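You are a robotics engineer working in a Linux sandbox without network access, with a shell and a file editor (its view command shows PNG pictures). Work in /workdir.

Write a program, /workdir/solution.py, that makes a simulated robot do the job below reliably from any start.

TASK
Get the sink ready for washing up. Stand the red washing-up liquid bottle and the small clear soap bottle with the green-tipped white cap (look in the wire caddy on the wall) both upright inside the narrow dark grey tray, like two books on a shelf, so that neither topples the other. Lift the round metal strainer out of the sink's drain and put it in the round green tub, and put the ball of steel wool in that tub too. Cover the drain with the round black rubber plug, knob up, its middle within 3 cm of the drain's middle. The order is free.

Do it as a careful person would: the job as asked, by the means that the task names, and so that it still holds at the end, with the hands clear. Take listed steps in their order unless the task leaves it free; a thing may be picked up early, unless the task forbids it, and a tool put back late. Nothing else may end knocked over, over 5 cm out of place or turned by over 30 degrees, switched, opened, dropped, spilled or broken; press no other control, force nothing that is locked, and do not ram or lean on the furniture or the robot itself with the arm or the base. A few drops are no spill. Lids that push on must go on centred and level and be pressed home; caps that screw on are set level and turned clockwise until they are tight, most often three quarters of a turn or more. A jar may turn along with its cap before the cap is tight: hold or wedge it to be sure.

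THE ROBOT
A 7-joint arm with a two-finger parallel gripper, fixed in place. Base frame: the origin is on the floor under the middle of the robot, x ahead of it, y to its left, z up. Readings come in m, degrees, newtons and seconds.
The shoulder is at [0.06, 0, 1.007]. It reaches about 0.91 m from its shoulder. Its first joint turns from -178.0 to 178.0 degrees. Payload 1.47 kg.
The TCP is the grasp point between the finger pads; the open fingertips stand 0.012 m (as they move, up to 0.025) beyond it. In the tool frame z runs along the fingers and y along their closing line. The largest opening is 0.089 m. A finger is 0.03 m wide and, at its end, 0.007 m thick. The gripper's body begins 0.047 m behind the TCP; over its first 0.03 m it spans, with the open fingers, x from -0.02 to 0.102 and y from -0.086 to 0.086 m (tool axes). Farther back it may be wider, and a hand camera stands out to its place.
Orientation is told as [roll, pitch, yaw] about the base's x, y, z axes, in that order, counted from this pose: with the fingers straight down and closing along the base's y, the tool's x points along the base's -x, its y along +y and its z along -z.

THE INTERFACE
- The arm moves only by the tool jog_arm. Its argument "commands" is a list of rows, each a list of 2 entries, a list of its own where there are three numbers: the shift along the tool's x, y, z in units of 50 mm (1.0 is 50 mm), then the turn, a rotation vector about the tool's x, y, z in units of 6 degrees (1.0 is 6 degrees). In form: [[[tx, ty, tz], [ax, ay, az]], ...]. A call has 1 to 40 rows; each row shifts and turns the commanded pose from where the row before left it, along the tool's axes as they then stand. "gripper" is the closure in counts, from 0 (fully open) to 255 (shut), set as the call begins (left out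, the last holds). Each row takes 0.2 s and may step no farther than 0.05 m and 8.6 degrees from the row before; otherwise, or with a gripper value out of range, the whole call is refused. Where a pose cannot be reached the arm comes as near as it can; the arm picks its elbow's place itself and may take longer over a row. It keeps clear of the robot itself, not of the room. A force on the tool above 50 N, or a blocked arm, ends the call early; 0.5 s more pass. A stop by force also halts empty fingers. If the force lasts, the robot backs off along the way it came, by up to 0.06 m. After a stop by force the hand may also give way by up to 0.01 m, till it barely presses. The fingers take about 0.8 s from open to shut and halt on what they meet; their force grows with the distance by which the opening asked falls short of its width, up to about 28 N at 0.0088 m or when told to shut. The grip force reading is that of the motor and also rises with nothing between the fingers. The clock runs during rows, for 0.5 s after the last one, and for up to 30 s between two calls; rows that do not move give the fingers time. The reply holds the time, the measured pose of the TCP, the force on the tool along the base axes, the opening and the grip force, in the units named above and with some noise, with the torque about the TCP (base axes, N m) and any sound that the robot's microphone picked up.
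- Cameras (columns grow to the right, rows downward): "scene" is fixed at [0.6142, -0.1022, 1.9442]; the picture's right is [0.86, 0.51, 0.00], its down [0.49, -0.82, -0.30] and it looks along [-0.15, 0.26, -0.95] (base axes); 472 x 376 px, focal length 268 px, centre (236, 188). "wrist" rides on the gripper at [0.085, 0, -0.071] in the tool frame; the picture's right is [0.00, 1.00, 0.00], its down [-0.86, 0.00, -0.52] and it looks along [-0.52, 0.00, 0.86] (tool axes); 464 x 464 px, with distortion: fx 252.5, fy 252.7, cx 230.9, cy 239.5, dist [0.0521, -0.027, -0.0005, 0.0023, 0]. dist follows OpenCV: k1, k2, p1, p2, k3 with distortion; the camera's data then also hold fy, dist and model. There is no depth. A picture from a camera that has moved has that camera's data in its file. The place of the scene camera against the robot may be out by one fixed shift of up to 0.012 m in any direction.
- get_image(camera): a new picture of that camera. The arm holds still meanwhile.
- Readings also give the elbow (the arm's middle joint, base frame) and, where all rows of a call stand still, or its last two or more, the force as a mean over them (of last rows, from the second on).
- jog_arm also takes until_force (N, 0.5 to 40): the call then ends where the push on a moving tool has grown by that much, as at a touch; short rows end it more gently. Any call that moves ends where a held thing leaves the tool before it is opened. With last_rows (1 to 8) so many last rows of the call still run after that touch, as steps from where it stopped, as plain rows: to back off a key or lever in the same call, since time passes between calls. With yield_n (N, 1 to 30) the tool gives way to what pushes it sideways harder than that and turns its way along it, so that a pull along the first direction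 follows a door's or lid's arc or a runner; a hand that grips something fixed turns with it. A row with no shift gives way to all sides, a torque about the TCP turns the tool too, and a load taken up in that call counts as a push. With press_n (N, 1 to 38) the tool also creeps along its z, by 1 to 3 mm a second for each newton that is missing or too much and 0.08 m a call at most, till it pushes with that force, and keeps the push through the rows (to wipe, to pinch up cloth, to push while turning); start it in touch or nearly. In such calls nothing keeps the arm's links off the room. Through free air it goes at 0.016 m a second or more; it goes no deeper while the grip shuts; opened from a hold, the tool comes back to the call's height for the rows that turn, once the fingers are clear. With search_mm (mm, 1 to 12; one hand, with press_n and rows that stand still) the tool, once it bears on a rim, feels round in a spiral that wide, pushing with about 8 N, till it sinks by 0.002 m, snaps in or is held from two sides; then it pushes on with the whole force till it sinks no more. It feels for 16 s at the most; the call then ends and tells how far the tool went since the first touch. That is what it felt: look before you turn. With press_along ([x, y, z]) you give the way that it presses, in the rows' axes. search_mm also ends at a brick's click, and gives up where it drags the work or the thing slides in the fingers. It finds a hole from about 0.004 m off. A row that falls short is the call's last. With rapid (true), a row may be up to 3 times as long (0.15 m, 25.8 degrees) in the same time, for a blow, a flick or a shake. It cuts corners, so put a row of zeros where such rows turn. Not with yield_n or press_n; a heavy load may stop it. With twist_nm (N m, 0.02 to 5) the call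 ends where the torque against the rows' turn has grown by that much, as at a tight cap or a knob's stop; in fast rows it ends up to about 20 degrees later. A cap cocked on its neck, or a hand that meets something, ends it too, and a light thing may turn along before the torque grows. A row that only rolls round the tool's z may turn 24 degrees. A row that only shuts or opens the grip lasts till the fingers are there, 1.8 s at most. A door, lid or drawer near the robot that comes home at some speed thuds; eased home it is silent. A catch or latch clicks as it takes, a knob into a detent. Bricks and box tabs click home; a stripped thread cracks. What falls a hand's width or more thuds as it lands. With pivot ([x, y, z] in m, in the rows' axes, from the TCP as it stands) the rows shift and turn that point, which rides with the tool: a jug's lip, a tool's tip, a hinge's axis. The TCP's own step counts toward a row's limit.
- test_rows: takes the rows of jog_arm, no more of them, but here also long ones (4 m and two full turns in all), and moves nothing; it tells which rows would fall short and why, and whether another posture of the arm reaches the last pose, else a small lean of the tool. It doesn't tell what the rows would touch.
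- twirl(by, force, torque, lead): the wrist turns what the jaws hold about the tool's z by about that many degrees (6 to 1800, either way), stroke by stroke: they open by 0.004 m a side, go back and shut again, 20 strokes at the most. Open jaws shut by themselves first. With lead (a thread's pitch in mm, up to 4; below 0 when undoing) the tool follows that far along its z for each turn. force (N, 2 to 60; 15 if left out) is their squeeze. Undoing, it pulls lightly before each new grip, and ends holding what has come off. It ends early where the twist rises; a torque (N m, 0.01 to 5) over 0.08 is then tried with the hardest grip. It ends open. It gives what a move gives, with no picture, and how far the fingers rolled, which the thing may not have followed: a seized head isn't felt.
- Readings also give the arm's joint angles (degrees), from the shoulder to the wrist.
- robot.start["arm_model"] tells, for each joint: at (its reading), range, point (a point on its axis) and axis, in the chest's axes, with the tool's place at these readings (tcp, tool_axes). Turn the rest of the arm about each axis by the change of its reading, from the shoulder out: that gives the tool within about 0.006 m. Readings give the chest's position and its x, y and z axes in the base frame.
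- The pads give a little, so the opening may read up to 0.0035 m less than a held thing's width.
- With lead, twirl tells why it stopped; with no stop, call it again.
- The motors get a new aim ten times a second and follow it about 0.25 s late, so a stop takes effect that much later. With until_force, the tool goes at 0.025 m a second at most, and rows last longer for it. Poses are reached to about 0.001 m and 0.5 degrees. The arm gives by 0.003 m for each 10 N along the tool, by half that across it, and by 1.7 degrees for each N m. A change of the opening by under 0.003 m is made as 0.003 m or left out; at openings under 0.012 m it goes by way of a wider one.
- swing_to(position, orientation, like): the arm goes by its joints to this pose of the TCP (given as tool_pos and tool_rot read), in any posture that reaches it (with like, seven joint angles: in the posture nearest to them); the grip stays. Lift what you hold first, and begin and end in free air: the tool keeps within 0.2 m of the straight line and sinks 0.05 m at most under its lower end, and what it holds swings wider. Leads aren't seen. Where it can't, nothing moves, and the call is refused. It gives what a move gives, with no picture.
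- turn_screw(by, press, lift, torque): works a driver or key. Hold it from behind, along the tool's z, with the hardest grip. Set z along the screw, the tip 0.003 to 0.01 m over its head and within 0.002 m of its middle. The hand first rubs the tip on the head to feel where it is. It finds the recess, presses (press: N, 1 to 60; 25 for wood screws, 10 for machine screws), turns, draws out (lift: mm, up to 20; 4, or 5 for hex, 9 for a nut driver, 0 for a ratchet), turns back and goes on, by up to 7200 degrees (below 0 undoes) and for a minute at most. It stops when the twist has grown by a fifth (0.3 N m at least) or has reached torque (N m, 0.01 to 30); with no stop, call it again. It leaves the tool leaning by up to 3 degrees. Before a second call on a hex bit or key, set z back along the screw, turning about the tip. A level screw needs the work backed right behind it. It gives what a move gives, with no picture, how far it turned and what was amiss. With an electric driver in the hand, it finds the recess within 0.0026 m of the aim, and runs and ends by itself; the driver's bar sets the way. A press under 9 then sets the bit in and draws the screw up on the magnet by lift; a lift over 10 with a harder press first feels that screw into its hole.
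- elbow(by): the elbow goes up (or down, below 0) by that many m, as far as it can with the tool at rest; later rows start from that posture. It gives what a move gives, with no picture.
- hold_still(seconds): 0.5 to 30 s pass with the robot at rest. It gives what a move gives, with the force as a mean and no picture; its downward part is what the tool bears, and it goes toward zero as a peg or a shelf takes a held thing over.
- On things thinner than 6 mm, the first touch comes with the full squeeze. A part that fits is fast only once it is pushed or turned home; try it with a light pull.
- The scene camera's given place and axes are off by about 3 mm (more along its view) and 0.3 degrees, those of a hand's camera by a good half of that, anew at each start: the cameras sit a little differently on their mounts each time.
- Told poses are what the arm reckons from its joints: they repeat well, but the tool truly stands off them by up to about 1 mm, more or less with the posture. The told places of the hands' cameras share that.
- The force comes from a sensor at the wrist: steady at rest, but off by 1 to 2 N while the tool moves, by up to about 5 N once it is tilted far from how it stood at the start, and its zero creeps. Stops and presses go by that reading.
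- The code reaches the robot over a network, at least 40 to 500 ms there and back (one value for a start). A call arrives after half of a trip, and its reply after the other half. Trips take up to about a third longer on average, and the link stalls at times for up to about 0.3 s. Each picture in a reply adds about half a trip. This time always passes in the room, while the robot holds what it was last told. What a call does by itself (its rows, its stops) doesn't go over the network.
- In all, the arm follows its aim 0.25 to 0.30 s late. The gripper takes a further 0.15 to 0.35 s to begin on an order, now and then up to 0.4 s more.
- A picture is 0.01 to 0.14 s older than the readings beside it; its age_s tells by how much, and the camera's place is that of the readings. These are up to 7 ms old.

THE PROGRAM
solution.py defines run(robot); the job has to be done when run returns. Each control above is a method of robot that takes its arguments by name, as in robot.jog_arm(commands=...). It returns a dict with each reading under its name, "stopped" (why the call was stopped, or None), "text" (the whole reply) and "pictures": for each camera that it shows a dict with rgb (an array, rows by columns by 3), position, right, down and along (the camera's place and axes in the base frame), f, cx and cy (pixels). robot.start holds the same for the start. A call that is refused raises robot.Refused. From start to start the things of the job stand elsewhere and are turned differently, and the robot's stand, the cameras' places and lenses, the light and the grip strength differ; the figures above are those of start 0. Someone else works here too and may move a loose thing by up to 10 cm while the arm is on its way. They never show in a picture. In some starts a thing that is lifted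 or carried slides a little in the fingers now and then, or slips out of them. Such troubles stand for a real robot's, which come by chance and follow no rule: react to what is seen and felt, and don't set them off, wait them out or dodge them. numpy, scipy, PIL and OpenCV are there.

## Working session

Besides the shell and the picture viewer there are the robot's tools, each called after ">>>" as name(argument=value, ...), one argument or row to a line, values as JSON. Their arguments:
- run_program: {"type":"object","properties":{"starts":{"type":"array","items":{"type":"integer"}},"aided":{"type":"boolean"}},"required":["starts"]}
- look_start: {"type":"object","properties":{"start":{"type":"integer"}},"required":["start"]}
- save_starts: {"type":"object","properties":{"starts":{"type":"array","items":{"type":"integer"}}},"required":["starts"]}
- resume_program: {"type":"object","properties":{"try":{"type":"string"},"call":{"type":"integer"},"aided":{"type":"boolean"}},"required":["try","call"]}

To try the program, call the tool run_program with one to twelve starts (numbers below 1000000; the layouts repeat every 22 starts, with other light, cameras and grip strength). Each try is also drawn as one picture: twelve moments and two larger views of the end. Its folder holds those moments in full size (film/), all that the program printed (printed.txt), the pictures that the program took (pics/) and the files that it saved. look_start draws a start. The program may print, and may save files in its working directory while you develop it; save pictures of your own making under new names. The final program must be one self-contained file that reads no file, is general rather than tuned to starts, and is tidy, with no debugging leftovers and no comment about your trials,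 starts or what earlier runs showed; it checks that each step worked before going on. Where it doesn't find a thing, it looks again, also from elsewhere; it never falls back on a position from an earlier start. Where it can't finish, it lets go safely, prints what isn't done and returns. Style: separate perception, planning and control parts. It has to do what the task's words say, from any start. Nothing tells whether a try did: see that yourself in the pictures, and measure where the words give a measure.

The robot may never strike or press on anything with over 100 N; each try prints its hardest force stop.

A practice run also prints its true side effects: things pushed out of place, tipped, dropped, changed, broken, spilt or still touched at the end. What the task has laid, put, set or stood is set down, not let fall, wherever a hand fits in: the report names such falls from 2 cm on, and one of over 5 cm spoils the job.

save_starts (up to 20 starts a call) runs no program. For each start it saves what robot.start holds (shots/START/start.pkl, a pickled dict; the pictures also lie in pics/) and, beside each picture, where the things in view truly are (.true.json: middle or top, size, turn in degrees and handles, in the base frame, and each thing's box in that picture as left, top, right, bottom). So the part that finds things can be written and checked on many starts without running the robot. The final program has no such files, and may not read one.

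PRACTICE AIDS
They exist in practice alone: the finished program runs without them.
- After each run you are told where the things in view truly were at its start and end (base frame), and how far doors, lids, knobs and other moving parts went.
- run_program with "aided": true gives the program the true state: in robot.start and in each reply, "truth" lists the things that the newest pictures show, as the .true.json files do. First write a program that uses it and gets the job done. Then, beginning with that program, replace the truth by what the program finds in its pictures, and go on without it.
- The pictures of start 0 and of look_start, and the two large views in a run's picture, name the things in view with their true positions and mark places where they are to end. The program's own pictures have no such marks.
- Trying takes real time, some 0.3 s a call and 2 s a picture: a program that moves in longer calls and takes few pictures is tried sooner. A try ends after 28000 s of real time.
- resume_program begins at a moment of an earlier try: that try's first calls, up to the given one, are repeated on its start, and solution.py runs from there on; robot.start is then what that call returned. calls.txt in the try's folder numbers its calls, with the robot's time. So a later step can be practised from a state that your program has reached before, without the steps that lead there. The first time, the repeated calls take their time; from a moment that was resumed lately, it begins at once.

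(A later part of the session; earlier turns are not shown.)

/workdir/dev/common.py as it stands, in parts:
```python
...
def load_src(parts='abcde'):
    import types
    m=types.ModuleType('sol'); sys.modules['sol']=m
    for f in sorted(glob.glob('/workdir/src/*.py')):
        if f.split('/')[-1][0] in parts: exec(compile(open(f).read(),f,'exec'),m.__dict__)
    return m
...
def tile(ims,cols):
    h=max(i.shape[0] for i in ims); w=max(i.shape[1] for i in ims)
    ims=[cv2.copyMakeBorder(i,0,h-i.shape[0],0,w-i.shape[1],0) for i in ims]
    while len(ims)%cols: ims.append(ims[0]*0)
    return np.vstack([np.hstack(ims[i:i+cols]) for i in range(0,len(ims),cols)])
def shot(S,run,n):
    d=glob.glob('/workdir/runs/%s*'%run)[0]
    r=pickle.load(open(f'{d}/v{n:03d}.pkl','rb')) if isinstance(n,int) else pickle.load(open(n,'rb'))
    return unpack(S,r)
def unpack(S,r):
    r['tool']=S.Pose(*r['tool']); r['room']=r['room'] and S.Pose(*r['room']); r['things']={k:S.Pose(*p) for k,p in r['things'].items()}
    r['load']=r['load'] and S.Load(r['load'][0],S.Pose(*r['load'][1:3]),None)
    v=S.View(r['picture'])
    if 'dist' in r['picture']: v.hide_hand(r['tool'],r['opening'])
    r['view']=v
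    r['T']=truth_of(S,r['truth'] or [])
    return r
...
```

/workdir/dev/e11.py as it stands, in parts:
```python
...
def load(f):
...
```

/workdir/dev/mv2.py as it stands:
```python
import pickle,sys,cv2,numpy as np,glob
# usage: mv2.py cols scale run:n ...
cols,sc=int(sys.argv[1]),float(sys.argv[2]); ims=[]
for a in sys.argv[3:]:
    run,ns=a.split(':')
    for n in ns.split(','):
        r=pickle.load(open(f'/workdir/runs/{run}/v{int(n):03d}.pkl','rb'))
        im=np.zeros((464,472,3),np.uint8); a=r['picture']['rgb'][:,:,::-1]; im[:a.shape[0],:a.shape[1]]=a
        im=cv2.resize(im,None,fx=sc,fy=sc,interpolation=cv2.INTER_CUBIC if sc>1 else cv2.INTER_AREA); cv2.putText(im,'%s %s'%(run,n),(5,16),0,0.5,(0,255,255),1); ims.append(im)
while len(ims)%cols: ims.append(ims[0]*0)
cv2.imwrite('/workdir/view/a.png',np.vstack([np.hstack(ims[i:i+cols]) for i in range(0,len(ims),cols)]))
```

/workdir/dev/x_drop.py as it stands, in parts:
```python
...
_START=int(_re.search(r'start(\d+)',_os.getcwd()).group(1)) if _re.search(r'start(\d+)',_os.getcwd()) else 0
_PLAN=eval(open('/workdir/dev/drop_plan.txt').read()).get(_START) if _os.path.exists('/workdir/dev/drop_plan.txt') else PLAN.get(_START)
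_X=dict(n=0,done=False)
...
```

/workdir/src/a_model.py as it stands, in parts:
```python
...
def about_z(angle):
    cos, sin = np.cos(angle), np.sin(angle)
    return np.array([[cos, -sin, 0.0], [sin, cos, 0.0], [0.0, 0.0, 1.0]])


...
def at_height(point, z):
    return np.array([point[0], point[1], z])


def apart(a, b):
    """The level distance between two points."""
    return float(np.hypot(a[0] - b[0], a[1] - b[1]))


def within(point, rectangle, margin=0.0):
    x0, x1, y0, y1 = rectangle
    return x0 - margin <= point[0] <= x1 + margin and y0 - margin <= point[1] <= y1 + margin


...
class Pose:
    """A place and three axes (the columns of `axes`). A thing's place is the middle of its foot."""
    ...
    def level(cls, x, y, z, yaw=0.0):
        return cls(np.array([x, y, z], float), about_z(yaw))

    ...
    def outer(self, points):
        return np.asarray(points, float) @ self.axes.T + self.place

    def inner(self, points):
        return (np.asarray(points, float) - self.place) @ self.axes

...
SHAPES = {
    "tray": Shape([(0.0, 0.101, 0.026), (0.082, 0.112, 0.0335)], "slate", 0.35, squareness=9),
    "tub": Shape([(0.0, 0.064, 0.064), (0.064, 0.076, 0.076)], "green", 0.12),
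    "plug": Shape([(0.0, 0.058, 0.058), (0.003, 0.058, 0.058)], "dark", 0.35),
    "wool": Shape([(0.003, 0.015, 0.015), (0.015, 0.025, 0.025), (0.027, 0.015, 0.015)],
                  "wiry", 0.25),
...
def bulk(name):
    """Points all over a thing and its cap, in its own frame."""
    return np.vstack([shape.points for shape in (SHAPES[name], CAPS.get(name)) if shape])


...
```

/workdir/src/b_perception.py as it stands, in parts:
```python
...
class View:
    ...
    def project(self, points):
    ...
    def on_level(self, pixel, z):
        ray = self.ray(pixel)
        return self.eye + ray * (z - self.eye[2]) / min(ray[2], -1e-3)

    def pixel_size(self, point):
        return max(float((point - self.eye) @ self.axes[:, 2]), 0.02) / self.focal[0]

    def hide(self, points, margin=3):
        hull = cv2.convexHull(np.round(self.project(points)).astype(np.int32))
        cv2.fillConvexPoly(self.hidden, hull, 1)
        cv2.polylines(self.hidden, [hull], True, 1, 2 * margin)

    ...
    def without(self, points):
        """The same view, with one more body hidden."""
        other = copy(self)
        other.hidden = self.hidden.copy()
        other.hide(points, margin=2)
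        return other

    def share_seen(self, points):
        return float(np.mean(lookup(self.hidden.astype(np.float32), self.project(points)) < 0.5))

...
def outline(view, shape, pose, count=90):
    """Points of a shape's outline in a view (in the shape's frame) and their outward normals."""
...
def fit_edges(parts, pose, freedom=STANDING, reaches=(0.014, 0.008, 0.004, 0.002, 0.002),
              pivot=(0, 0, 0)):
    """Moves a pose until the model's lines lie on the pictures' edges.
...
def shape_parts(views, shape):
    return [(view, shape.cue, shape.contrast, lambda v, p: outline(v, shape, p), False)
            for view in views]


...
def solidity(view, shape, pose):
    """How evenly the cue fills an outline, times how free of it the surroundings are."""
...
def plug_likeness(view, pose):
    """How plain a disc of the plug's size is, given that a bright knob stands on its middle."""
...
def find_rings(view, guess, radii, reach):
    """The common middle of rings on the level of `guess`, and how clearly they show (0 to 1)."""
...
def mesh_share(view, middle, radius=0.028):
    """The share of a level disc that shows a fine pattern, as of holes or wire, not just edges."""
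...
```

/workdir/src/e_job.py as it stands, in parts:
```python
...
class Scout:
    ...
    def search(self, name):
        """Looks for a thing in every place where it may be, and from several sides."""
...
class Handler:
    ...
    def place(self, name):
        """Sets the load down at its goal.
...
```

View /workdir/view/a.png

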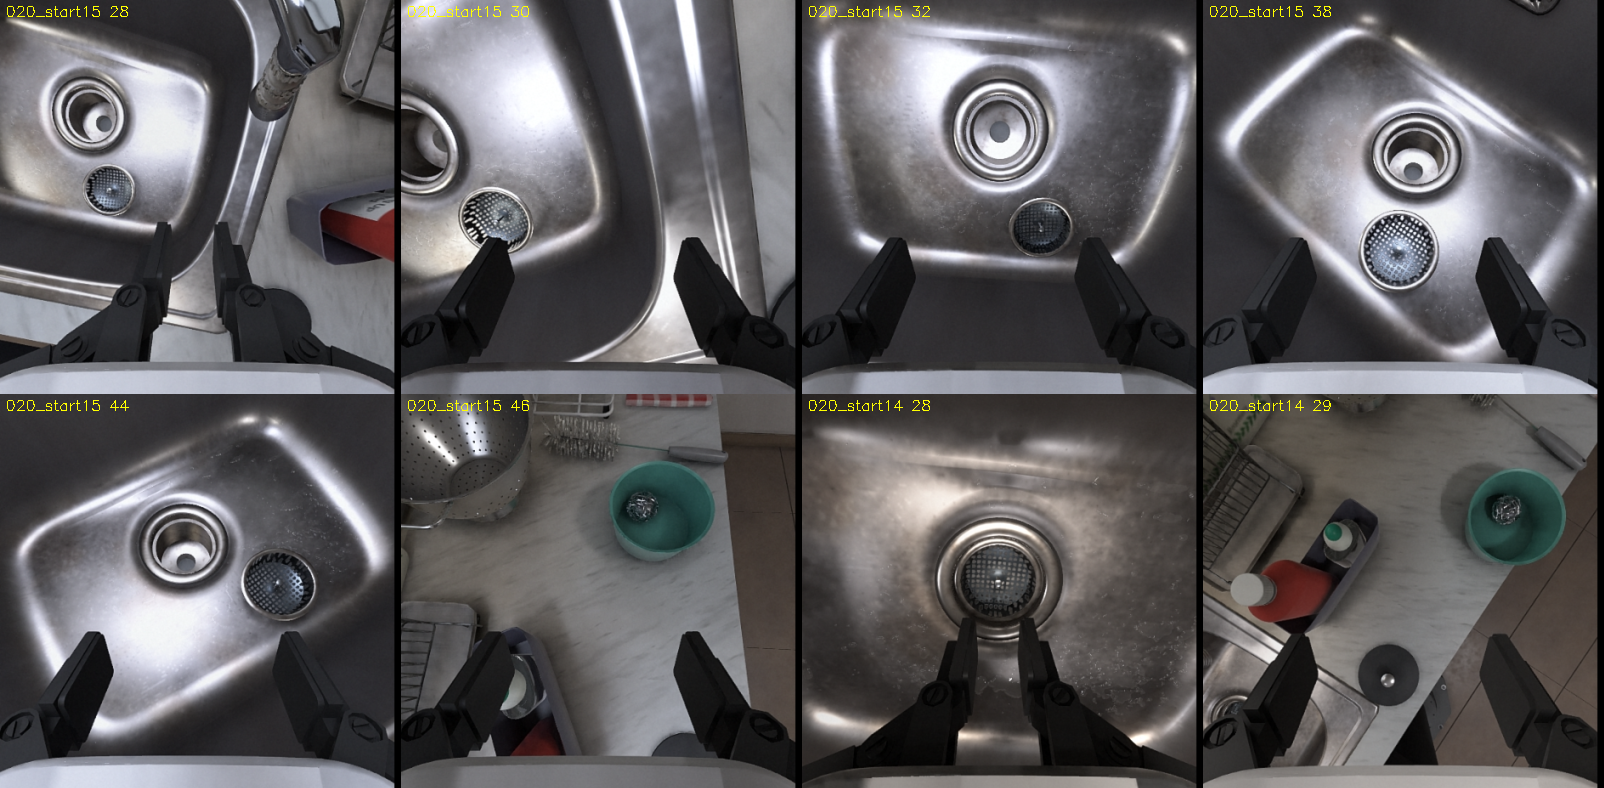

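```bash
cd /workdir; python3 dev/mv2.py 3 1.0 020_start18:44,45,46 020_start21:41,39,40; sed -n '/DROP/,$p' runs/020_start16/log.txt | cut -c1-150 | grep -v pic | head -40
```

```text
 227.4 DROP strainer [-0.268 -0.578  1.062]
 229.6    TRUTH tub [0.294, -0.684, 0.852] -> [0.295, -0.709, 0.852] yaw 77.0 85.0 tilt 0
 229.6    TRUTH wool [0.321, -0.701, 0.839] -> [0.323, -0.717, 0.839] yaw 139.0 147.0 tilt 0
 232.7    jog_arm [0.2833, -0.583, 1.0603] w 0.0 F [-0.5, -0.3, 0.1]  
 232.7 SETBACK in line_up the strainer slipped
 232.7 SETBACK in place the strainer slipped
 235.3    REST strainer [0.268, -0.592, 0.833] tilt 0
 237.9     find strainer 0.04 sup 0.87 vis 1.00 err 0.1 1.4 0.0
 243.6     find tray 0.04 sup 0.69 vis 0.54 err 1.5 0.6 -0.0 yaw 0.1
 243.6     find tub 0.04 sup 0.68 vis 1.00 err -1.0 -0.9 -0.0
 243.6     find plug 0.04 sup 0.92 vis 1.00 err 0.3 1.4 0.5
 243.6 order strainer plug 1 cpu 0.0
 248.6     find strainer 0.04 sup 0.63 vis 1.00 err -0.4 1.6 0.0
 252.6     find strainer 0.04 sup 0.78 vis 1.00 err -0.9 2.9 0.0
 252.6 grasp strainer az -71 lean 15 err -0.9 2.9 0.0
 260.7    jog_arm [0.2659, -0.586, 0.8522] w 0.0076 F [-0.4, -0.4, 0.9]  
 267.7     find tub 0.04 sup 0.71 vis 0.73 err 2.5 -2.2 -0.0
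 269.7     find tub 0.04 sup 0.74 vis 0.63 err 2.2 -2.4 -0.0
 269.7 lined strainer az -28 lean 15 held err -2.7 1.8 0.1 tilt 0.3
 275.2    jog_arm [0.2807, -0.7066, 0.8843] w 0.0076 F [-0.7, -0.2, -0.7]  stopped in row 16: TOUCH's l
 275.2 lowered True 27.1 mm
 277.6    REST strainer [0.285, -0.709, 0.851] tilt 34
 280.1     find tub contents 0.097
 280.1 placed strainer cpu 0.5
 285.9     find tray 0.04 sup 0.73 vis 0.54 err 1.2 0.4 -0.0 yaw 0.0
 285.9     find tub 0.04 sup 0.76 vis 1.00 err -0.6 -1.5 -0.0
 285.9     find plug 0.04 sup 0.92 vis 1.00 err 0.1 1.0 0.5
 285.9 order plug 1 cpu 0.0
 290.5     find plug 0.04 sup 0.65 vis 1.00 err -0.2 -1.6 0.5
 294.5     find plug 0.04 sup 0.59 vis 0.81 err -0.2 -1.6 0.5
 294.5 grasp plug az -55 lean 8 err -0.2 -1.6 0.5
 302.8    jog_arm [0.3305, -0.384, 0.8614] w 0.0164 F [0.5, -0.3, 0.5]  
 310.6 lined plug az -1 lean 8 held err 0.9 0.1 0.4 tilt 0.2
 317.7    jog_arm [0.5478, -0.0042, 0.6945] w 0.0164 F [-0.4, -0.3, -0.8]  stopped in row 11: TOUCH's l
 317.7 lowered True -0.9 mm
 320.1    REST plug [0.549, -0.004, 0.669] tilt 0
 322.6     find plug 0.04 sup 0.98 vis 0.87 err 0.9 -1.0 0.5
 322.6 placed plug cpu 0.3
 327.4     find plug 0.04 sup 0.99 vis 1.00 err 0.5 -1.0 0.5
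 332.9     find tub 0.04 sup 0.66 vis 1.00 err 2.3 -1.2 -0.0
```

View /workdir/view/a.png

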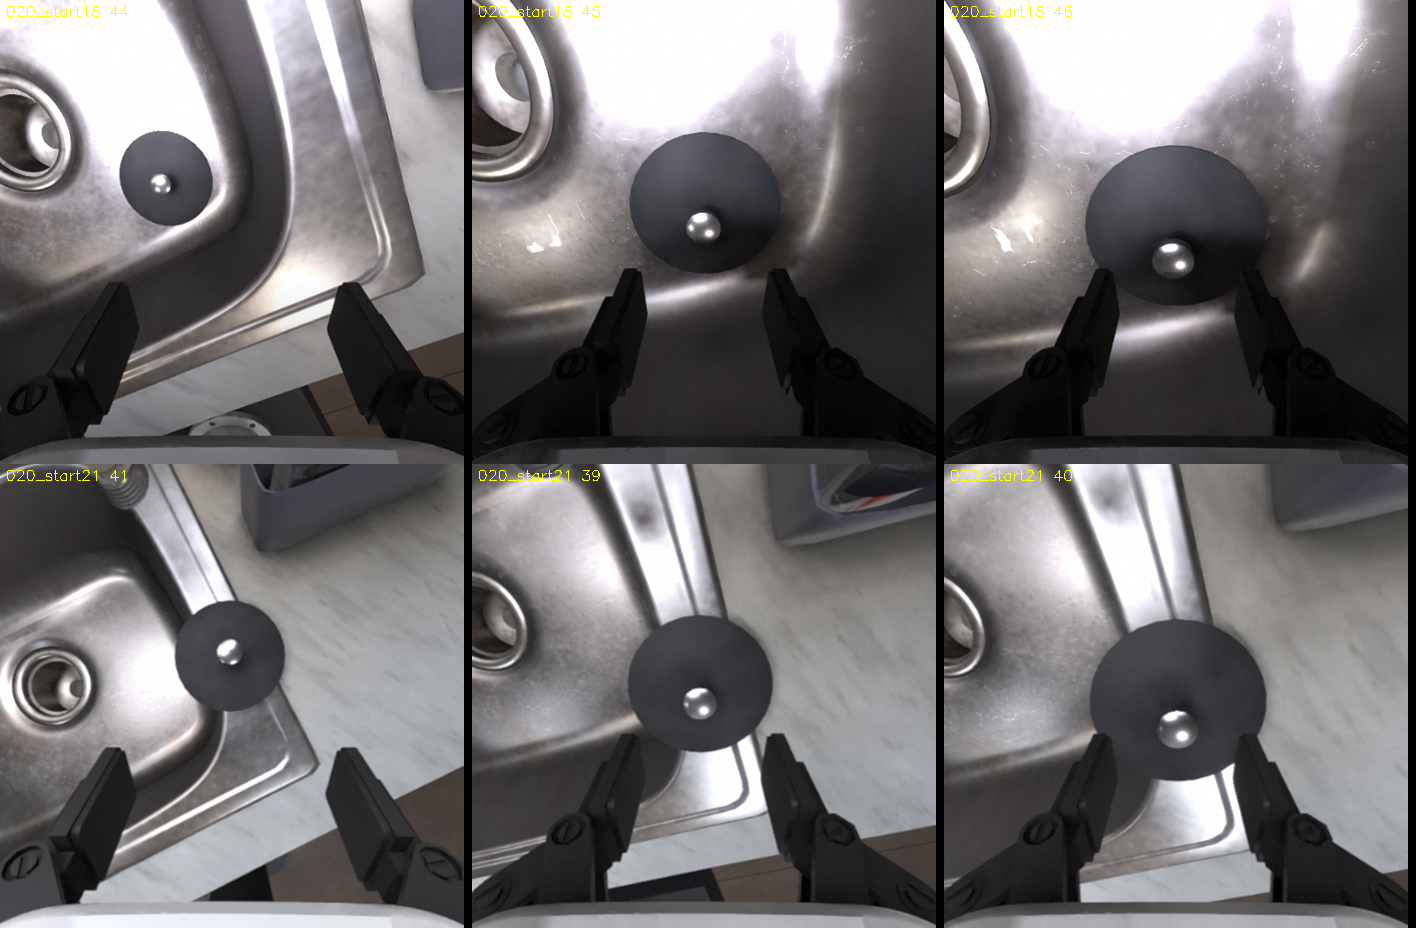

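```bash
cd /workdir; nproc; cat > dev/e14.py <<'E'
import sys; sys.path.insert(0,'/workdir/dev')
from common import *
from multiprocessing import Pool
S=load_src('abc')
files=sorted(glob.glob('/workdir/runs/0*/v*.pkl'))
def job(f):
    r=pickle.load(open(f,'rb'))
    if not r['truth'] or 'dist' not in r['picture'] or r['load']: return []
    if not any(t in r['tag'] for t in ('is_at','release','inspect','survey','search')): return []
    try: r=unpack(S,r)
    except Exception: return []
    if 'plug' not in r['T'] or not r['room']: return []
    v=r['view']; T=r['T']['plug']; rng=np.random.default_rng(len(f)+int(f[-7:-4]))
    z=0.82 if T.place[2]>0.8 else 0.66 if T.place[2]>0.657 else 0.654
    pose=S.Pose(S.at_height(T.place,z)+[*rng.normal(0,0.001,2),0])
    out=[]
    sh=S.SHAPES['plug']
    for b in S.CAPS:
        if b in r['things']: v=v.without(r['things'][b].outer(S.bulk(b)))
    def sc(p):
        s=S.fit_edges(S.shape_parts([v],sh),p)
        return s.support,s.visible,S.solidity(v,sh,s.pose),S.plug_likeness(v,s.pose),S.apart(s.pose.place,p.place),S.apart(s.pose.place,T.place)
    id=f.split('/')[-2].replace('_start','_')+':'+f[-7:-4]
    if v.share_seen(pose.outer(sh.points))>0.7: out.append((1,id,r['tag'],z,*sc(pose)))
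    if 'is_at' in r['tag'] or 'release' in r['tag'] or int(f[-5])<3:
        for k in range(3):
            p=v.on_level(np.array([232,240])+rng.normal(0,60,2),0.82); 
            if S.within(r['room'].inner(p),S.BASIN): p=v.on_level(v.project(p),0.66)
            if S.apart(p,T.place)>0.02 and v.share_seen(S.Pose(p).outer(sh.points))>0.6: out.append((0,id,r['tag'],p[2],*sc(S.Pose(p))))
        if T.place[2]>0.7 and v.share_seen(S.Pose(S.at_height(r['room'].place,0.654)).outer(sh.points))>0.7:
            out.append((0,id,'drain',0.654,*sc(S.Pose(S.at_height(r['room'].place,0.654)))))
    return out
with Pool(4) as P: R=sum(P.map(job,files,chunksize=20),[])
pickle.dump(R,open('/workdir/dev/e14.pkl','wb')); print(len(files),len(R))
E
time OMP_NUM_THREADS=1 python3 dev/e14.py 2>&1 | tail -5
```

```text
2
4116 5497
real	0m39.598s
user	1m5.737s
sys	0m8.734s
```

```bash
cd /workdir; cat > dev/e15.py <<'E'
import pickle,numpy as np
R=pickle.load(open('/workdir/dev/e14.pkl','rb'))
def merits(r):
    _,id,tag,z,sup,vis,sol,pl,mv,err=r; w=min(1,0.4+vis)
    old=sup*w*(pl if z<0.77 else sol**0.7)
    return old, sup*w*max(pl,sol**0.7), sup*w*pl, sup*w
P=[r for r in R if r[0]]; N=[r for r in R if not r[0] and r[-1]>0.01]
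for k,n in enumerate(('old','max','pl','edge')):
    p=np.array([merits(r)[k] for r in P if 'is_at' in r[2]]); q=np.array([merits(r)[k] for r in N]); qn=np.array([merits(r)[k] for r in N if r[-2]<0.006])
    print(n,len(p),'pos pct',np.percentile(p,[0,1,5,20,50]).round(2),'neg',len(q),np.sort(q)[-6:].round(2),'near',np.sort(qn)[-6:].round(2))
for r in sorted([r for r in P if 'is_at' in r[2] and not r[1].startswith(('020_18','020_21'))],key=lambda r:merits(r)[0])[:12]: print(r[1],r[3],np.round(r[4:],3),np.round(merits(r),2))
print()
for r in sorted(N,key=lambda r:-merits(r)[0])[:8]: print(r[1],r[2][-10:],round(r[3],3),np.round(r[4:],3),np.round(merits(r),2))
print()
for r in sorted([r for r in P if 'is_at' not in r[2]],key=lambda r:merits(r)[0])[:12]: print(r[1],r[2][-15:],r[3],np.round(r[4:],3),np.round(merits(r),2))
E
python3 dev/e15.py
```

```text
old 342 pos pct [0.42 0.44 0.45 0.53 0.86] neg 4300 [0.26 0.28 0.3  0.31 0.36 0.38] near [0.24 0.24 0.25 0.26 0.26 0.31]
max 342 pos pct [0.42 0.44 0.45 0.61 0.93] neg 4300 [0.4  0.4  0.4  0.4  0.44 0.47] near [0.39 0.39 0.4  0.4  0.4  0.47]
pl 342 pos pct [0.   0.42 0.44 0.59 0.91] neg 4300 [0.21 0.22 0.22 0.24 0.24 0.27] near [0.17 0.17 0.18 0.18 0.18 0.2 ]
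edge 342 pos pct [0.48 0.49 0.51 0.61 0.96] neg 4300 [0.7  0.71 0.72 0.72 0.76 0.76] near [0.65 0.66 0.67 0.69 0.7  0.76]
012_28:114 0.82 [0.521 0.811 0.947 0.857 0.002 0.003] [0.5  0.5  0.45 0.52]
016_28:117 0.82 [0.533 1.    0.922 1.    0.002 0.003] [0.5  0.53 0.53 0.53]
016_28:118 0.82 [0.537 0.822 0.933 0.881 0.002 0.002] [0.51 0.51 0.47 0.54]
012_28:113 0.82 [0.556 1.    0.915 1.    0.003 0.003] [0.52 0.56 0.56 0.56]
012_25:033 0.82 [0.603 0.811 0.903 0.854 0.001 0.001] [0.56 0.56 0.51 0.6 ]
012_25:032 0.82 [0.633 1.    0.847 1.    0.001 0.   ] [0.56 0.63 0.63 0.63]
018_2:113 0.82 [0.6   0.833 0.935 0.881 0.002 0.002] [0.57 0.57 0.53 0.6 ]
011_10:014 0.82 [0.798 0.856 0.625 1.    0.001 0.001] [0.57 0.8  0.8  0.8 ]
011_16:034 0.82 [0.609 0.822 0.926 0.857 0.003 0.002] [0.58 0.58 0.52 0.61]
012_22:033 0.82 [0.618 0.844 0.914 1.    0.003 0.003] [0.58 0.62 0.62 0.62]
020_16:037 0.82 [0.622 0.822 0.912 0.878 0.002 0.002] [0.58 0.58 0.55 0.62]
012_32:014 0.82 [0.801 0.878 0.643 1.    0.004 0.003] [0.59 0.8  0.8  0.8 ]

016_28:056 e_in/is_at 0.82 [0.438 0.644 0.83  0.091 0.007 0.183] [0.38 0.38 0.04 0.44]
010_1:024 ce/release 0.82 [0.436 0.611 0.765 0.    0.008 0.198] [0.36 0.36 0.   0.44]
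011_18:018 ce/release 0.82 [0.401 0.567 0.728 0.    0.004 0.164] [0.31 0.31 0.   0.39]
009_6:019 ce/release 0.82 [0.472 0.678 0.521 0.    0.011 0.219] [0.3  0.3  0.   0.47]
019_2:050 ce/release 0.82 [0.426 0.689 0.554 0.    0.007 0.238] [0.28 0.28 0.   0.43]
011_3:012 ce/release 0.82 [0.337 0.633 0.69  0.    0.001 0.258] [0.26 0.26 0.   0.34]
018_2:240 search 0.82 [0.326 0.6   0.714 0.    0.014 0.5  ] [0.26 0.26 0.   0.33]
020_18:092 survey 0.82 [0.344 0.578 0.681 0.    0.003 0.251] [0.26 0.26 0.   0.34]

012_24:034 place/release 0.654 [0.489 0.9   0.772 1.    0.004 0.005] [0.49 0.49 0.49 0.49]
018_5:016 ee_hand/release 0.82 [0.604 0.767 0.763 0.634 0.005 0.003] [0.5  0.5  0.38 0.6 ]
020_18:017 survey 0.82 [0.778 1.    0.59  0.688 0.001 0.001] [0.54 0.54 0.53 0.78]
018_5:017 survey 0.82 [0.727 1.    0.704 0.729 0.003 0.003] [0.57 0.57 0.53 0.73]
020_18:016 ee_hand/release 0.82 [0.682 0.7   0.825 0.703 0.001 0.001] [0.6  0.6  0.48 0.68]
012_29:037 place/release 0.654 [0.617 0.9   0.61  1.    0.005 0.006] [0.62 0.62 0.62 0.62]
007_10:007 survey/look_at 0.82 [0.8   1.    0.718 1.    0.001 0.001] [0.63 0.8  0.8  0.8 ]
008_10:006 survey/look_at 0.82 [0.8   1.    0.725 1.    0.002 0.001] [0.64 0.8  0.8  0.8 ]
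011_10:024 survey 0.82 [0.8   1.    0.725 1.    0.001 0.002] [0.64 0.8  0.8  0.8 ]
011_10:036 survey 0.82 [0.807 1.    0.725 1.    0.002 0.001] [0.64 0.81 0.81 0.81]
008_3:037 search/look_at 0.654 [0.646 1.    0.558 1.    0.002 0.002] [0.65 0.65 0.65 0.65]
011_10:007 survey 0.82 [0.811 1.    0.725 1.    0.001 0.002] [0.65 0.81 0.81 0.81]
```

```bash
cd /workdir; python3 - <<'E'
import json,glob,collections
D=collections.defaultdict(collections.Counter)
for s in range(40):
    for f in glob.glob(f'shots/{s}/pics/*.true.json'):
        for t in json.load(open(f))['things']:
            if t['name'] in('sink plug','steel scourer','drain strainer','small plastic tub','dish soap bottle','washing-up liquid bottle','storage tray'): D[t['name']][str(t['size'])]+=1
for k,v in D.items(): print(k,dict(v))
E
python3 - <<'E'
import glob,re,collections,numpy as np
D=collections.defaultdict(list)
for f in sorted(glob.glob('/workdir/runs/0[12]*/log.txt')):
    if f.split('/')[-2][:3]<'011': continue
    tag=''
    for l in open(f):
        m=re.search(r'pic (\d+) (\S*)',l)
        if m: tag=m.group(2).split('/')[-1]; n=m.group(1)
        m=re.search(r'find (\w+) 0.04 sup (\S+) vis (\S+) err (\S+) (\S+) (\S+)',l)
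        if m and np.hypot(float(m.group(4)),float(m.group(5)))<6 and 'LIES' not in l and abs(float(m.group(6)))<8:
            D[m.group(1),tag].append((round(float(m.group(2))*min(1,0.4+float(m.group(3))),2),f.split('/')[-2].replace('_start','_')+':'+n))
for k in sorted(D):
    v=sorted(D[k]); print(k,len(v),np.percentile([a for a,_ in v],[2,10,50]).round(2),v[:3])
E
```

```text
washing-up liquid bottle {'[0.078, 0.05, 0.203]': 80}
dish soap bottle {'[0.07, 0.042, 0.103]': 80}
drain strainer {'[0.097, 0.097, 0.026]': 80}
small plastic tub {'[0.154, 0.15, 0.064]': 80}
steel scourer {'[0.05, 0.05, 0.03]': 80}
sink plug {'[0.116, 0.116, 0.031]': 80}
storage tray {'[0.224, 0.067, 0.082]': 8}
('plug', 'inspect') 42 [0.7  0.76 0.92] [(0.68, '012_24:35'), (0.7, '012_29:38'), (0.72, '012_30:35')]
('plug', 'is_at') 203 [0.45 0.47 0.66] [(0.44, '020_21:97'), (0.45, '020_18:113'), (0.45, '020_18:119')]
('plug', 'release') 45 [0.66 0.78 0.95] [(0.51, '012_24:34'), (0.68, '012_29:37'), (0.71, '020_21:37')]
('plug', 'survey') 294 [0.66 0.82 0.91] [(0.0, '020_21:102'), (0.0, '020_21:38'), (0.0, '020_21:54')]
('red', 'inspect') 50 [0.63 0.68 0.76] [(0.61, '011_18:45'), (0.63, '012_18:37'), (0.65, '012_24:37')]
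('red', 'is_at') 115 [0.58 0.65 0.77] [(0.57, '012_28:93'), (0.57, '016_28:15'), (0.58, '011_20:21')]
('red', 'release') 55 [0.35 0.62 0.71] [(0.31, '018_4:27'), (0.33, '018_5:26'), (0.52, '020_18:26')]
('red', 'survey') 159 [0.85 0.89 0.97] [(0.83, '018_5:27'), (0.84, '018_5:13'), (0.85, '011_21:13')]
('soap', 'inspect') 42 [0.8  0.88 1.  ] [(0.8, '011_20:39'), (0.8, '018_5:45'), (0.81, '012_24:37')]
('soap', 'is_at') 118 [0.88 1.   1.  ] [(0.77, '019_12:28'), (0.86, '019_13:27'), (0.87, '012_24:8')]
('soap', 'measure_soap') 149 [0.74 0.84 1.  ] [(0.69, '012_28:4'), (0.72, '016_28:4'), (0.73, '012_27:4')]
('soap', 'release') 52 [0.71 0.88 1.  ] [(0.68, '012_24:12'), (0.71, '018_5:12'), (0.77, '012_23:18')]
('strainer', 'is_at') 95 [0.63 0.94 0.99] [(0.52, '016_28:40'), (0.59, '016_28:103'), (0.63, '020_16:30')]
('strainer', 'release') 2 [0.87 0.88 0.94] [(0.87, '020_16:28'), (1.0, '020_14:28')]
('strainer', 'search') 37 [0.   0.63 0.94] [(0.0, '018_2:107'), (0.0, '018_2:87'), (0.0, '018_2:95')]
('tray', 'inspect') 50 [0.68 0.77 0.9 ] [(0.66, '019_13:49'), (0.68, '012_32:37'), (0.7, '011_19:40')]
('tray', 'look_past_load') 158 [0.   0.02 0.87] [(0.0, '011_10:11'), (0.0, '011_14:11'), (0.0, '011_18:17')]
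('tray', 'survey') 295 [0.47 0.53 0.63] [(0.39, '016_28:7'), (0.43, '018_5:33'), (0.44, '012_26:13')]
('tub', 'inspect') 55 [0.57 0.68 0.95] [(0.52, '016_28:121'), (0.57, '012_28:117'), (0.62, '011_2:38')]
('tub', 'look_past_load') 233 [0.49 0.55 0.87] [(0.47, '016_28:36'), (0.48, '016_28:111'), (0.49, '016_28:62')]
('tub', 'survey') 303 [0.62 0.68 0.76] [(0.61, '020_21:54'), (0.62, '011_21:25'), (0.62, '011_21:7')]
('wool', 'inspect') 1 [0.49 0.49 0.49] [(0.49, '011_2:38')]
('wool', 'is_at') 112 [0.9  0.97 1.  ] [(0.53, '018_8:13'), (0.8, '018_8:12'), (0.89, '019_2:41')]
('wool', 'survey') 43 [0.6  0.62 0.79] [(0.6, '019_2:24'), (0.6, '019_2:30'), (0.61, '012_28:11')]
```

```bash
cd /workdir; cat > dev/e16.py <<'E'
import sys; sys.path.insert(0,'/workdir/dev')
from common import *
S=load_src('abc'); ims=[]
for run,n,name in (('016_start28',118,'plug'),('016_start28',36,'tub'),('016_start28',40,'strainer'),('012_start24',34,'plug'),('012_start25',33,'plug'),('016_start28',7,'tray')):
    r=shot(S,run,n); v=r['view']; sh=S.SHAPES[name]
    if r['load']: v.hide((r['tool']@r['load'].pose).outer(S.bulk(r['load'].name)),margin=8)
    p=r['things'].get(name) or r['T'][name]
    if name!='strainer':
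        s=S.fit_edges(S.shape_parts([v],sh),p); s2=S.fit_edges(S.shape_parts([v],sh),s.pose,S.STANDING+[0,0,0.01,0,0,0],(0.004,0.002,0.002))
        print(run,n,name,round(s.support,2),round(s2.support,2),'dz',(s2.pose.place-s.pose.place)*1000,'sol',S.solidity(v,sh,s.pose),'px',v.pixel_size(p.place),'true',(s.pose.place-r['T'][name].place)*1000); p=s.pose
    else:
        print(S.find_rings(v,p.place+0.025*S.UP,(0.039,0.051),0.02),S.mesh_share(v,p.place+0.003*S.UP))
    im=cv2.resize(r['picture']['rgb'][:,:,::-1].copy(),None,fx=1.15,fy=1.15,interpolation=cv2.INTER_CUBIC)
    for q in v.project(p.outer(S.outline(v,sh,p)[0])): cv2.circle(im,tuple(np.round((q+.5)*1.15-.5).astype(int)),0,(0,0,255),2)
    ims.append(im)
cv2.imwrite('view/a.png',tile(ims,3))
E
python3 dev/e16.py
```

```text
016_start28 118 plug 0.53 1.0 dz [0.4563 0.0085 5.1716] sol 0.9331888768508486 px 0.0006967955736065476 true [-0.7616 -2.3545  0.    ]
016_start28 36 tub 0.47 0.98 dz [-3.1341  3.2997  5.6594] sol 0.9537037037037037 px 0.0009425174118108503 true [ 1.5883 -4.1488  0.    ]
(array([ 0.386 , -0.5815,  0.845 ]), 0.43210462985428283) 0.995244271508863
012_start24 34 plug 0.49 0.59 dz [ 0.1133 -0.0193  2.1173] sol 0.7452574525745257 px 0.0008323536585326085 true [ 5.3427 -0.0992  2.    ]
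012_start25 33 plug 0.6 1.0 dz [ 0.3685 -0.0323  3.9899] sol 0.9033638775018085 px 0.0007011401765936061 true [-0.4844  0.5474  0.    ]
016_start28 7 tray 0.39 0.37 dz [ 0.1092 -0.1391  1.4081] sol 0.6812050359712231 px 0.0016359965751140664 true [-3.161  -0.4497  0.    ]
```

View /workdir/view/a.png

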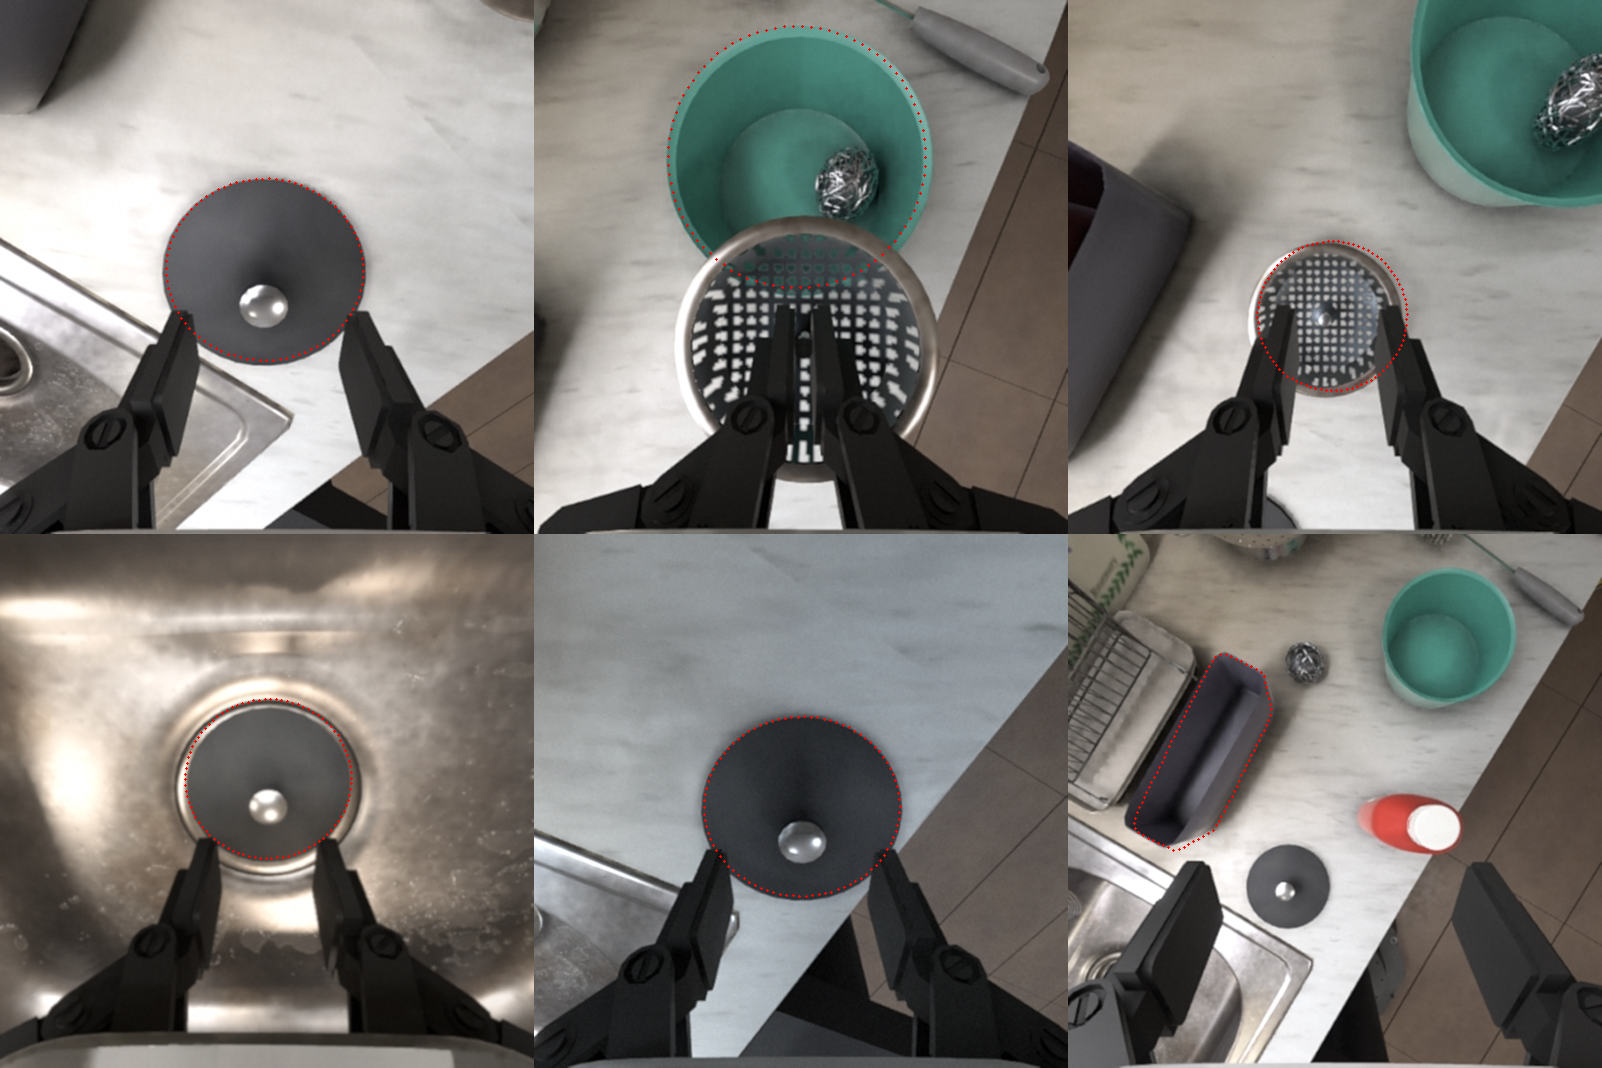

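```bash
cd /workdir; cat > dev/e17.py <<'E'
import sys; sys.path.insert(0,'/workdir/dev')
from common import *
from multiprocessing import Pool
S=load_src('abc')
files=sorted(glob.glob('/workdir/runs/01[01268]*/v*.pkl')+glob.glob('/workdir/runs/020*/v0[0-5]*.pkl'))
def job(f):
    r=pickle.load(open(f,'rb'))
    if not r['truth'] or 'dist' not in r['picture']: return []
    if int(f[-7:-4])>50: return []
    try: r=unpack(S,r)
    except Exception: return []
    if not r['room']: return []
    for t in r['truth']:
        if t['name']=='storage tray': c=t['centre']; r['T']['tray']=S.Pose.level(c[0],c[1],0.82,np.radians(t['yaw']))
    v=r['view']; rng=np.random.default_rng(len(f)+int(f[-7:-4])); out=[]
    if r['load']: v.hide((r['tool']@r['load'].pose).outer(S.bulk(r['load'].name)),margin=8)
    for b in S.CAPS:
        if b in r['things']: v=v.without(r['things'][b].outer(S.bulk(b)))
    id=f.split('/')[-2].replace('_start','_')+':'+f[-7:-4]; tag=r['tag'].split('/')[-1]
    for name in ('plug','tub','tray'):
        if name not in r['T'] or (r['load'] and r['load'].name==name): continue
        T=r['T'][name]; sh=S.SHAPES[name]
        z=0.82 if T.place[2]>0.8 else 0.66 if T.place[2]>0.657 else 0.654
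        pose=S.Pose(S.at_height(T.place,z)+[*rng.normal(0,0.002,2),0],T.axes)
        def sc(p):
            res=[]
            for zf in (0,0.005,0.01):
                s=S.fit_edges(S.shape_parts([v],sh),p,S.STANDING+[0,0,zf,0,0,0])
                like=S.plug_likeness(v,s.pose) if name=='plug' and p.place[2]<0.77 else S.solidity(v,sh,s.pose)**0.7
                res.append((s.merit*like,S.apart(s.pose.place,T.place),s.pose.place[2]-p.place[2]))
            return res
        if v.share_seen(pose.outer(sh.points))>0.55: out.append((1,name,id,tag,sc(pose)))
        if rng.random()<0.6:
            p=v.on_level(np.array([232,240])+rng.normal(0,70,2),0.82); 
            if name=='plug' and S.within(r['room'].inner(p),S.BASIN): p=v.on_level(v.project(p),0.66)
            P=S.Pose(p,S.about_z(rng.uniform(0,3.14)))
            if S.apart(p,T.place)>0.02 and v.share_seen(P.outer(sh.points))>0.5: out.append((0,name,id,tag,sc(P)))
    return out
with Pool(2) as P: R=sum(P.map(job,files,chunksize=20),[])
pickle.dump(R,open('/workdir/dev/e17.pkl','wb')); print(len(files),len(R))
for name in ('plug','tub','tray'):
  for tags in (('is_at','look_past_load'),('survey','inspect','search','release')):
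    for k in range(3):
        p=np.array([r[4][k] for r in R if r[0] and r[1]==name and r[3] in tags]); q=np.array([r[4][k] for r in R if not r[0] and r[1]==name and r[4][k][1]>0.012 and r[3] in tags])
        print(name,tags[0],k,len(p),'merit',np.percentile(p[:,0],[0.5,2,10,50]).round(2),'err',np.percentile(p[:,1]*1000,[50,90,99]).round(1),'dz',np.percentile(p[:,2]*1000,[1,50,99]).round(1),'neg',np.sort(q[:,0])[-4:].round(2))
E
time OMP_NUM_THREADS=1 python3 dev/e17.py 2>&1 | tail -20
```

```text
2895 4881
plug is_at 0 258 merit [0.46 0.48 0.62 0.91] err [2.1 3.8 5.2] dz [0. 0. 0.] neg [0.16 0.18 0.21 0.29]
plug is_at 1 258 merit [0.59 0.6  0.75 0.92] err [1.8 3.8 4.8] dz [-2.9 -0.1  4.1] neg [0.17 0.19 0.2  0.27]
plug is_at 2 258 merit [0.59 0.6  0.75 0.92] err [1.8 3.8 4.8] dz [-4.2 -0.1  4.2] neg [0.16 0.2  0.21 0.27]
plug survey 0 453 merit [0.49 0.65 0.78 0.92] err [2.3 4.  6.2] dz [0. 0. 0.] neg [0.22 0.23 0.23 0.25]
plug survey 1 453 merit [0.5  0.65 0.8  0.92] err [2.1 4.  5.7] dz [-4.2 -1.   2.5] neg [0.22 0.23 0.23 0.25]
plug survey 2 453 merit [0.53 0.65 0.79 0.92] err [2.1 4.  5.5] dz [-5.5 -1.5  3. ] neg [0.22 0.22 0.23 0.24]
tub is_at 0 305 merit [0.08 0.16 0.38 0.84] err [2.3 4.6 7.2] dz [0. 0. 0.] neg [0.01 0.01 0.01 0.11]
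tub is_at 1 305 merit [0.09 0.16 0.37 0.99] err [1.9 4.4 7. ] dz [-2.4  1.   5.4] neg [0.01 0.01 0.02 0.11]
tub is_at 2 305 merit [0.09 0.17 0.37 0.99] err [2.  4.3 6.7] dz [-2.7  1.3  5.5] neg [0.01 0.01 0.01 0.11]
tub survey 0 493 merit [0.14 0.18 0.49 0.76] err [2.4 5.  7.1] dz [0. 0. 0.] neg [0.07 0.07 0.09 0.11]
tub survey 1 493 merit [0.14 0.2  0.53 0.77] err [2.3 4.8 6.3] dz [-2.1  1.1  5.5] neg [0.05 0.06 0.07 0.08]
tub survey 2 493 merit [0.14 0.18 0.53 0.76] err [2.4 5.2 6. ] dz [-2.2  1.5  6.4] neg [0.05 0.06 0.07 0.09]
tray is_at 0 86 merit [0.49 0.52 0.57 0.85] err [2.4 4.2 5.5] dz [0. 0. 0.] neg [0.1  0.12 0.12 0.13]
tray is_at 1 86 merit [0.49 0.53 0.59 0.86] err [2.2 3.9 6.3] dz [-4.8 -2.   0.6] neg [0.12 0.13 0.13 0.14]
tray is_at 2 86 merit [0.49 0.53 0.6  0.87] err [2.2 4.5 6.8] dz [-6.5 -3.2  2.7] neg [0.1  0.1  0.13 0.13]
tray survey 0 349 merit [0.37 0.4  0.52 0.65] err [2.5 4.4 5.5] dz [0. 0. 0.] neg [0.16 0.17 0.24 0.29]
tray survey 1 349 merit [0.37 0.4  0.53 0.66] err [2.6 4.6 6. ] dz [-4.2 -1.5  1. ] neg [0.16 0.16 0.24 0.31]
tray survey 2 349 merit [0.38 0.43 0.54 0.68] err [2.7 5.1 6.7] dz [-6.3 -3.1  1.8] neg [0.16 0.18 0.24 0.29]
real	0m53.315s
user	1m36.092s
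sys	0m5.831s
```

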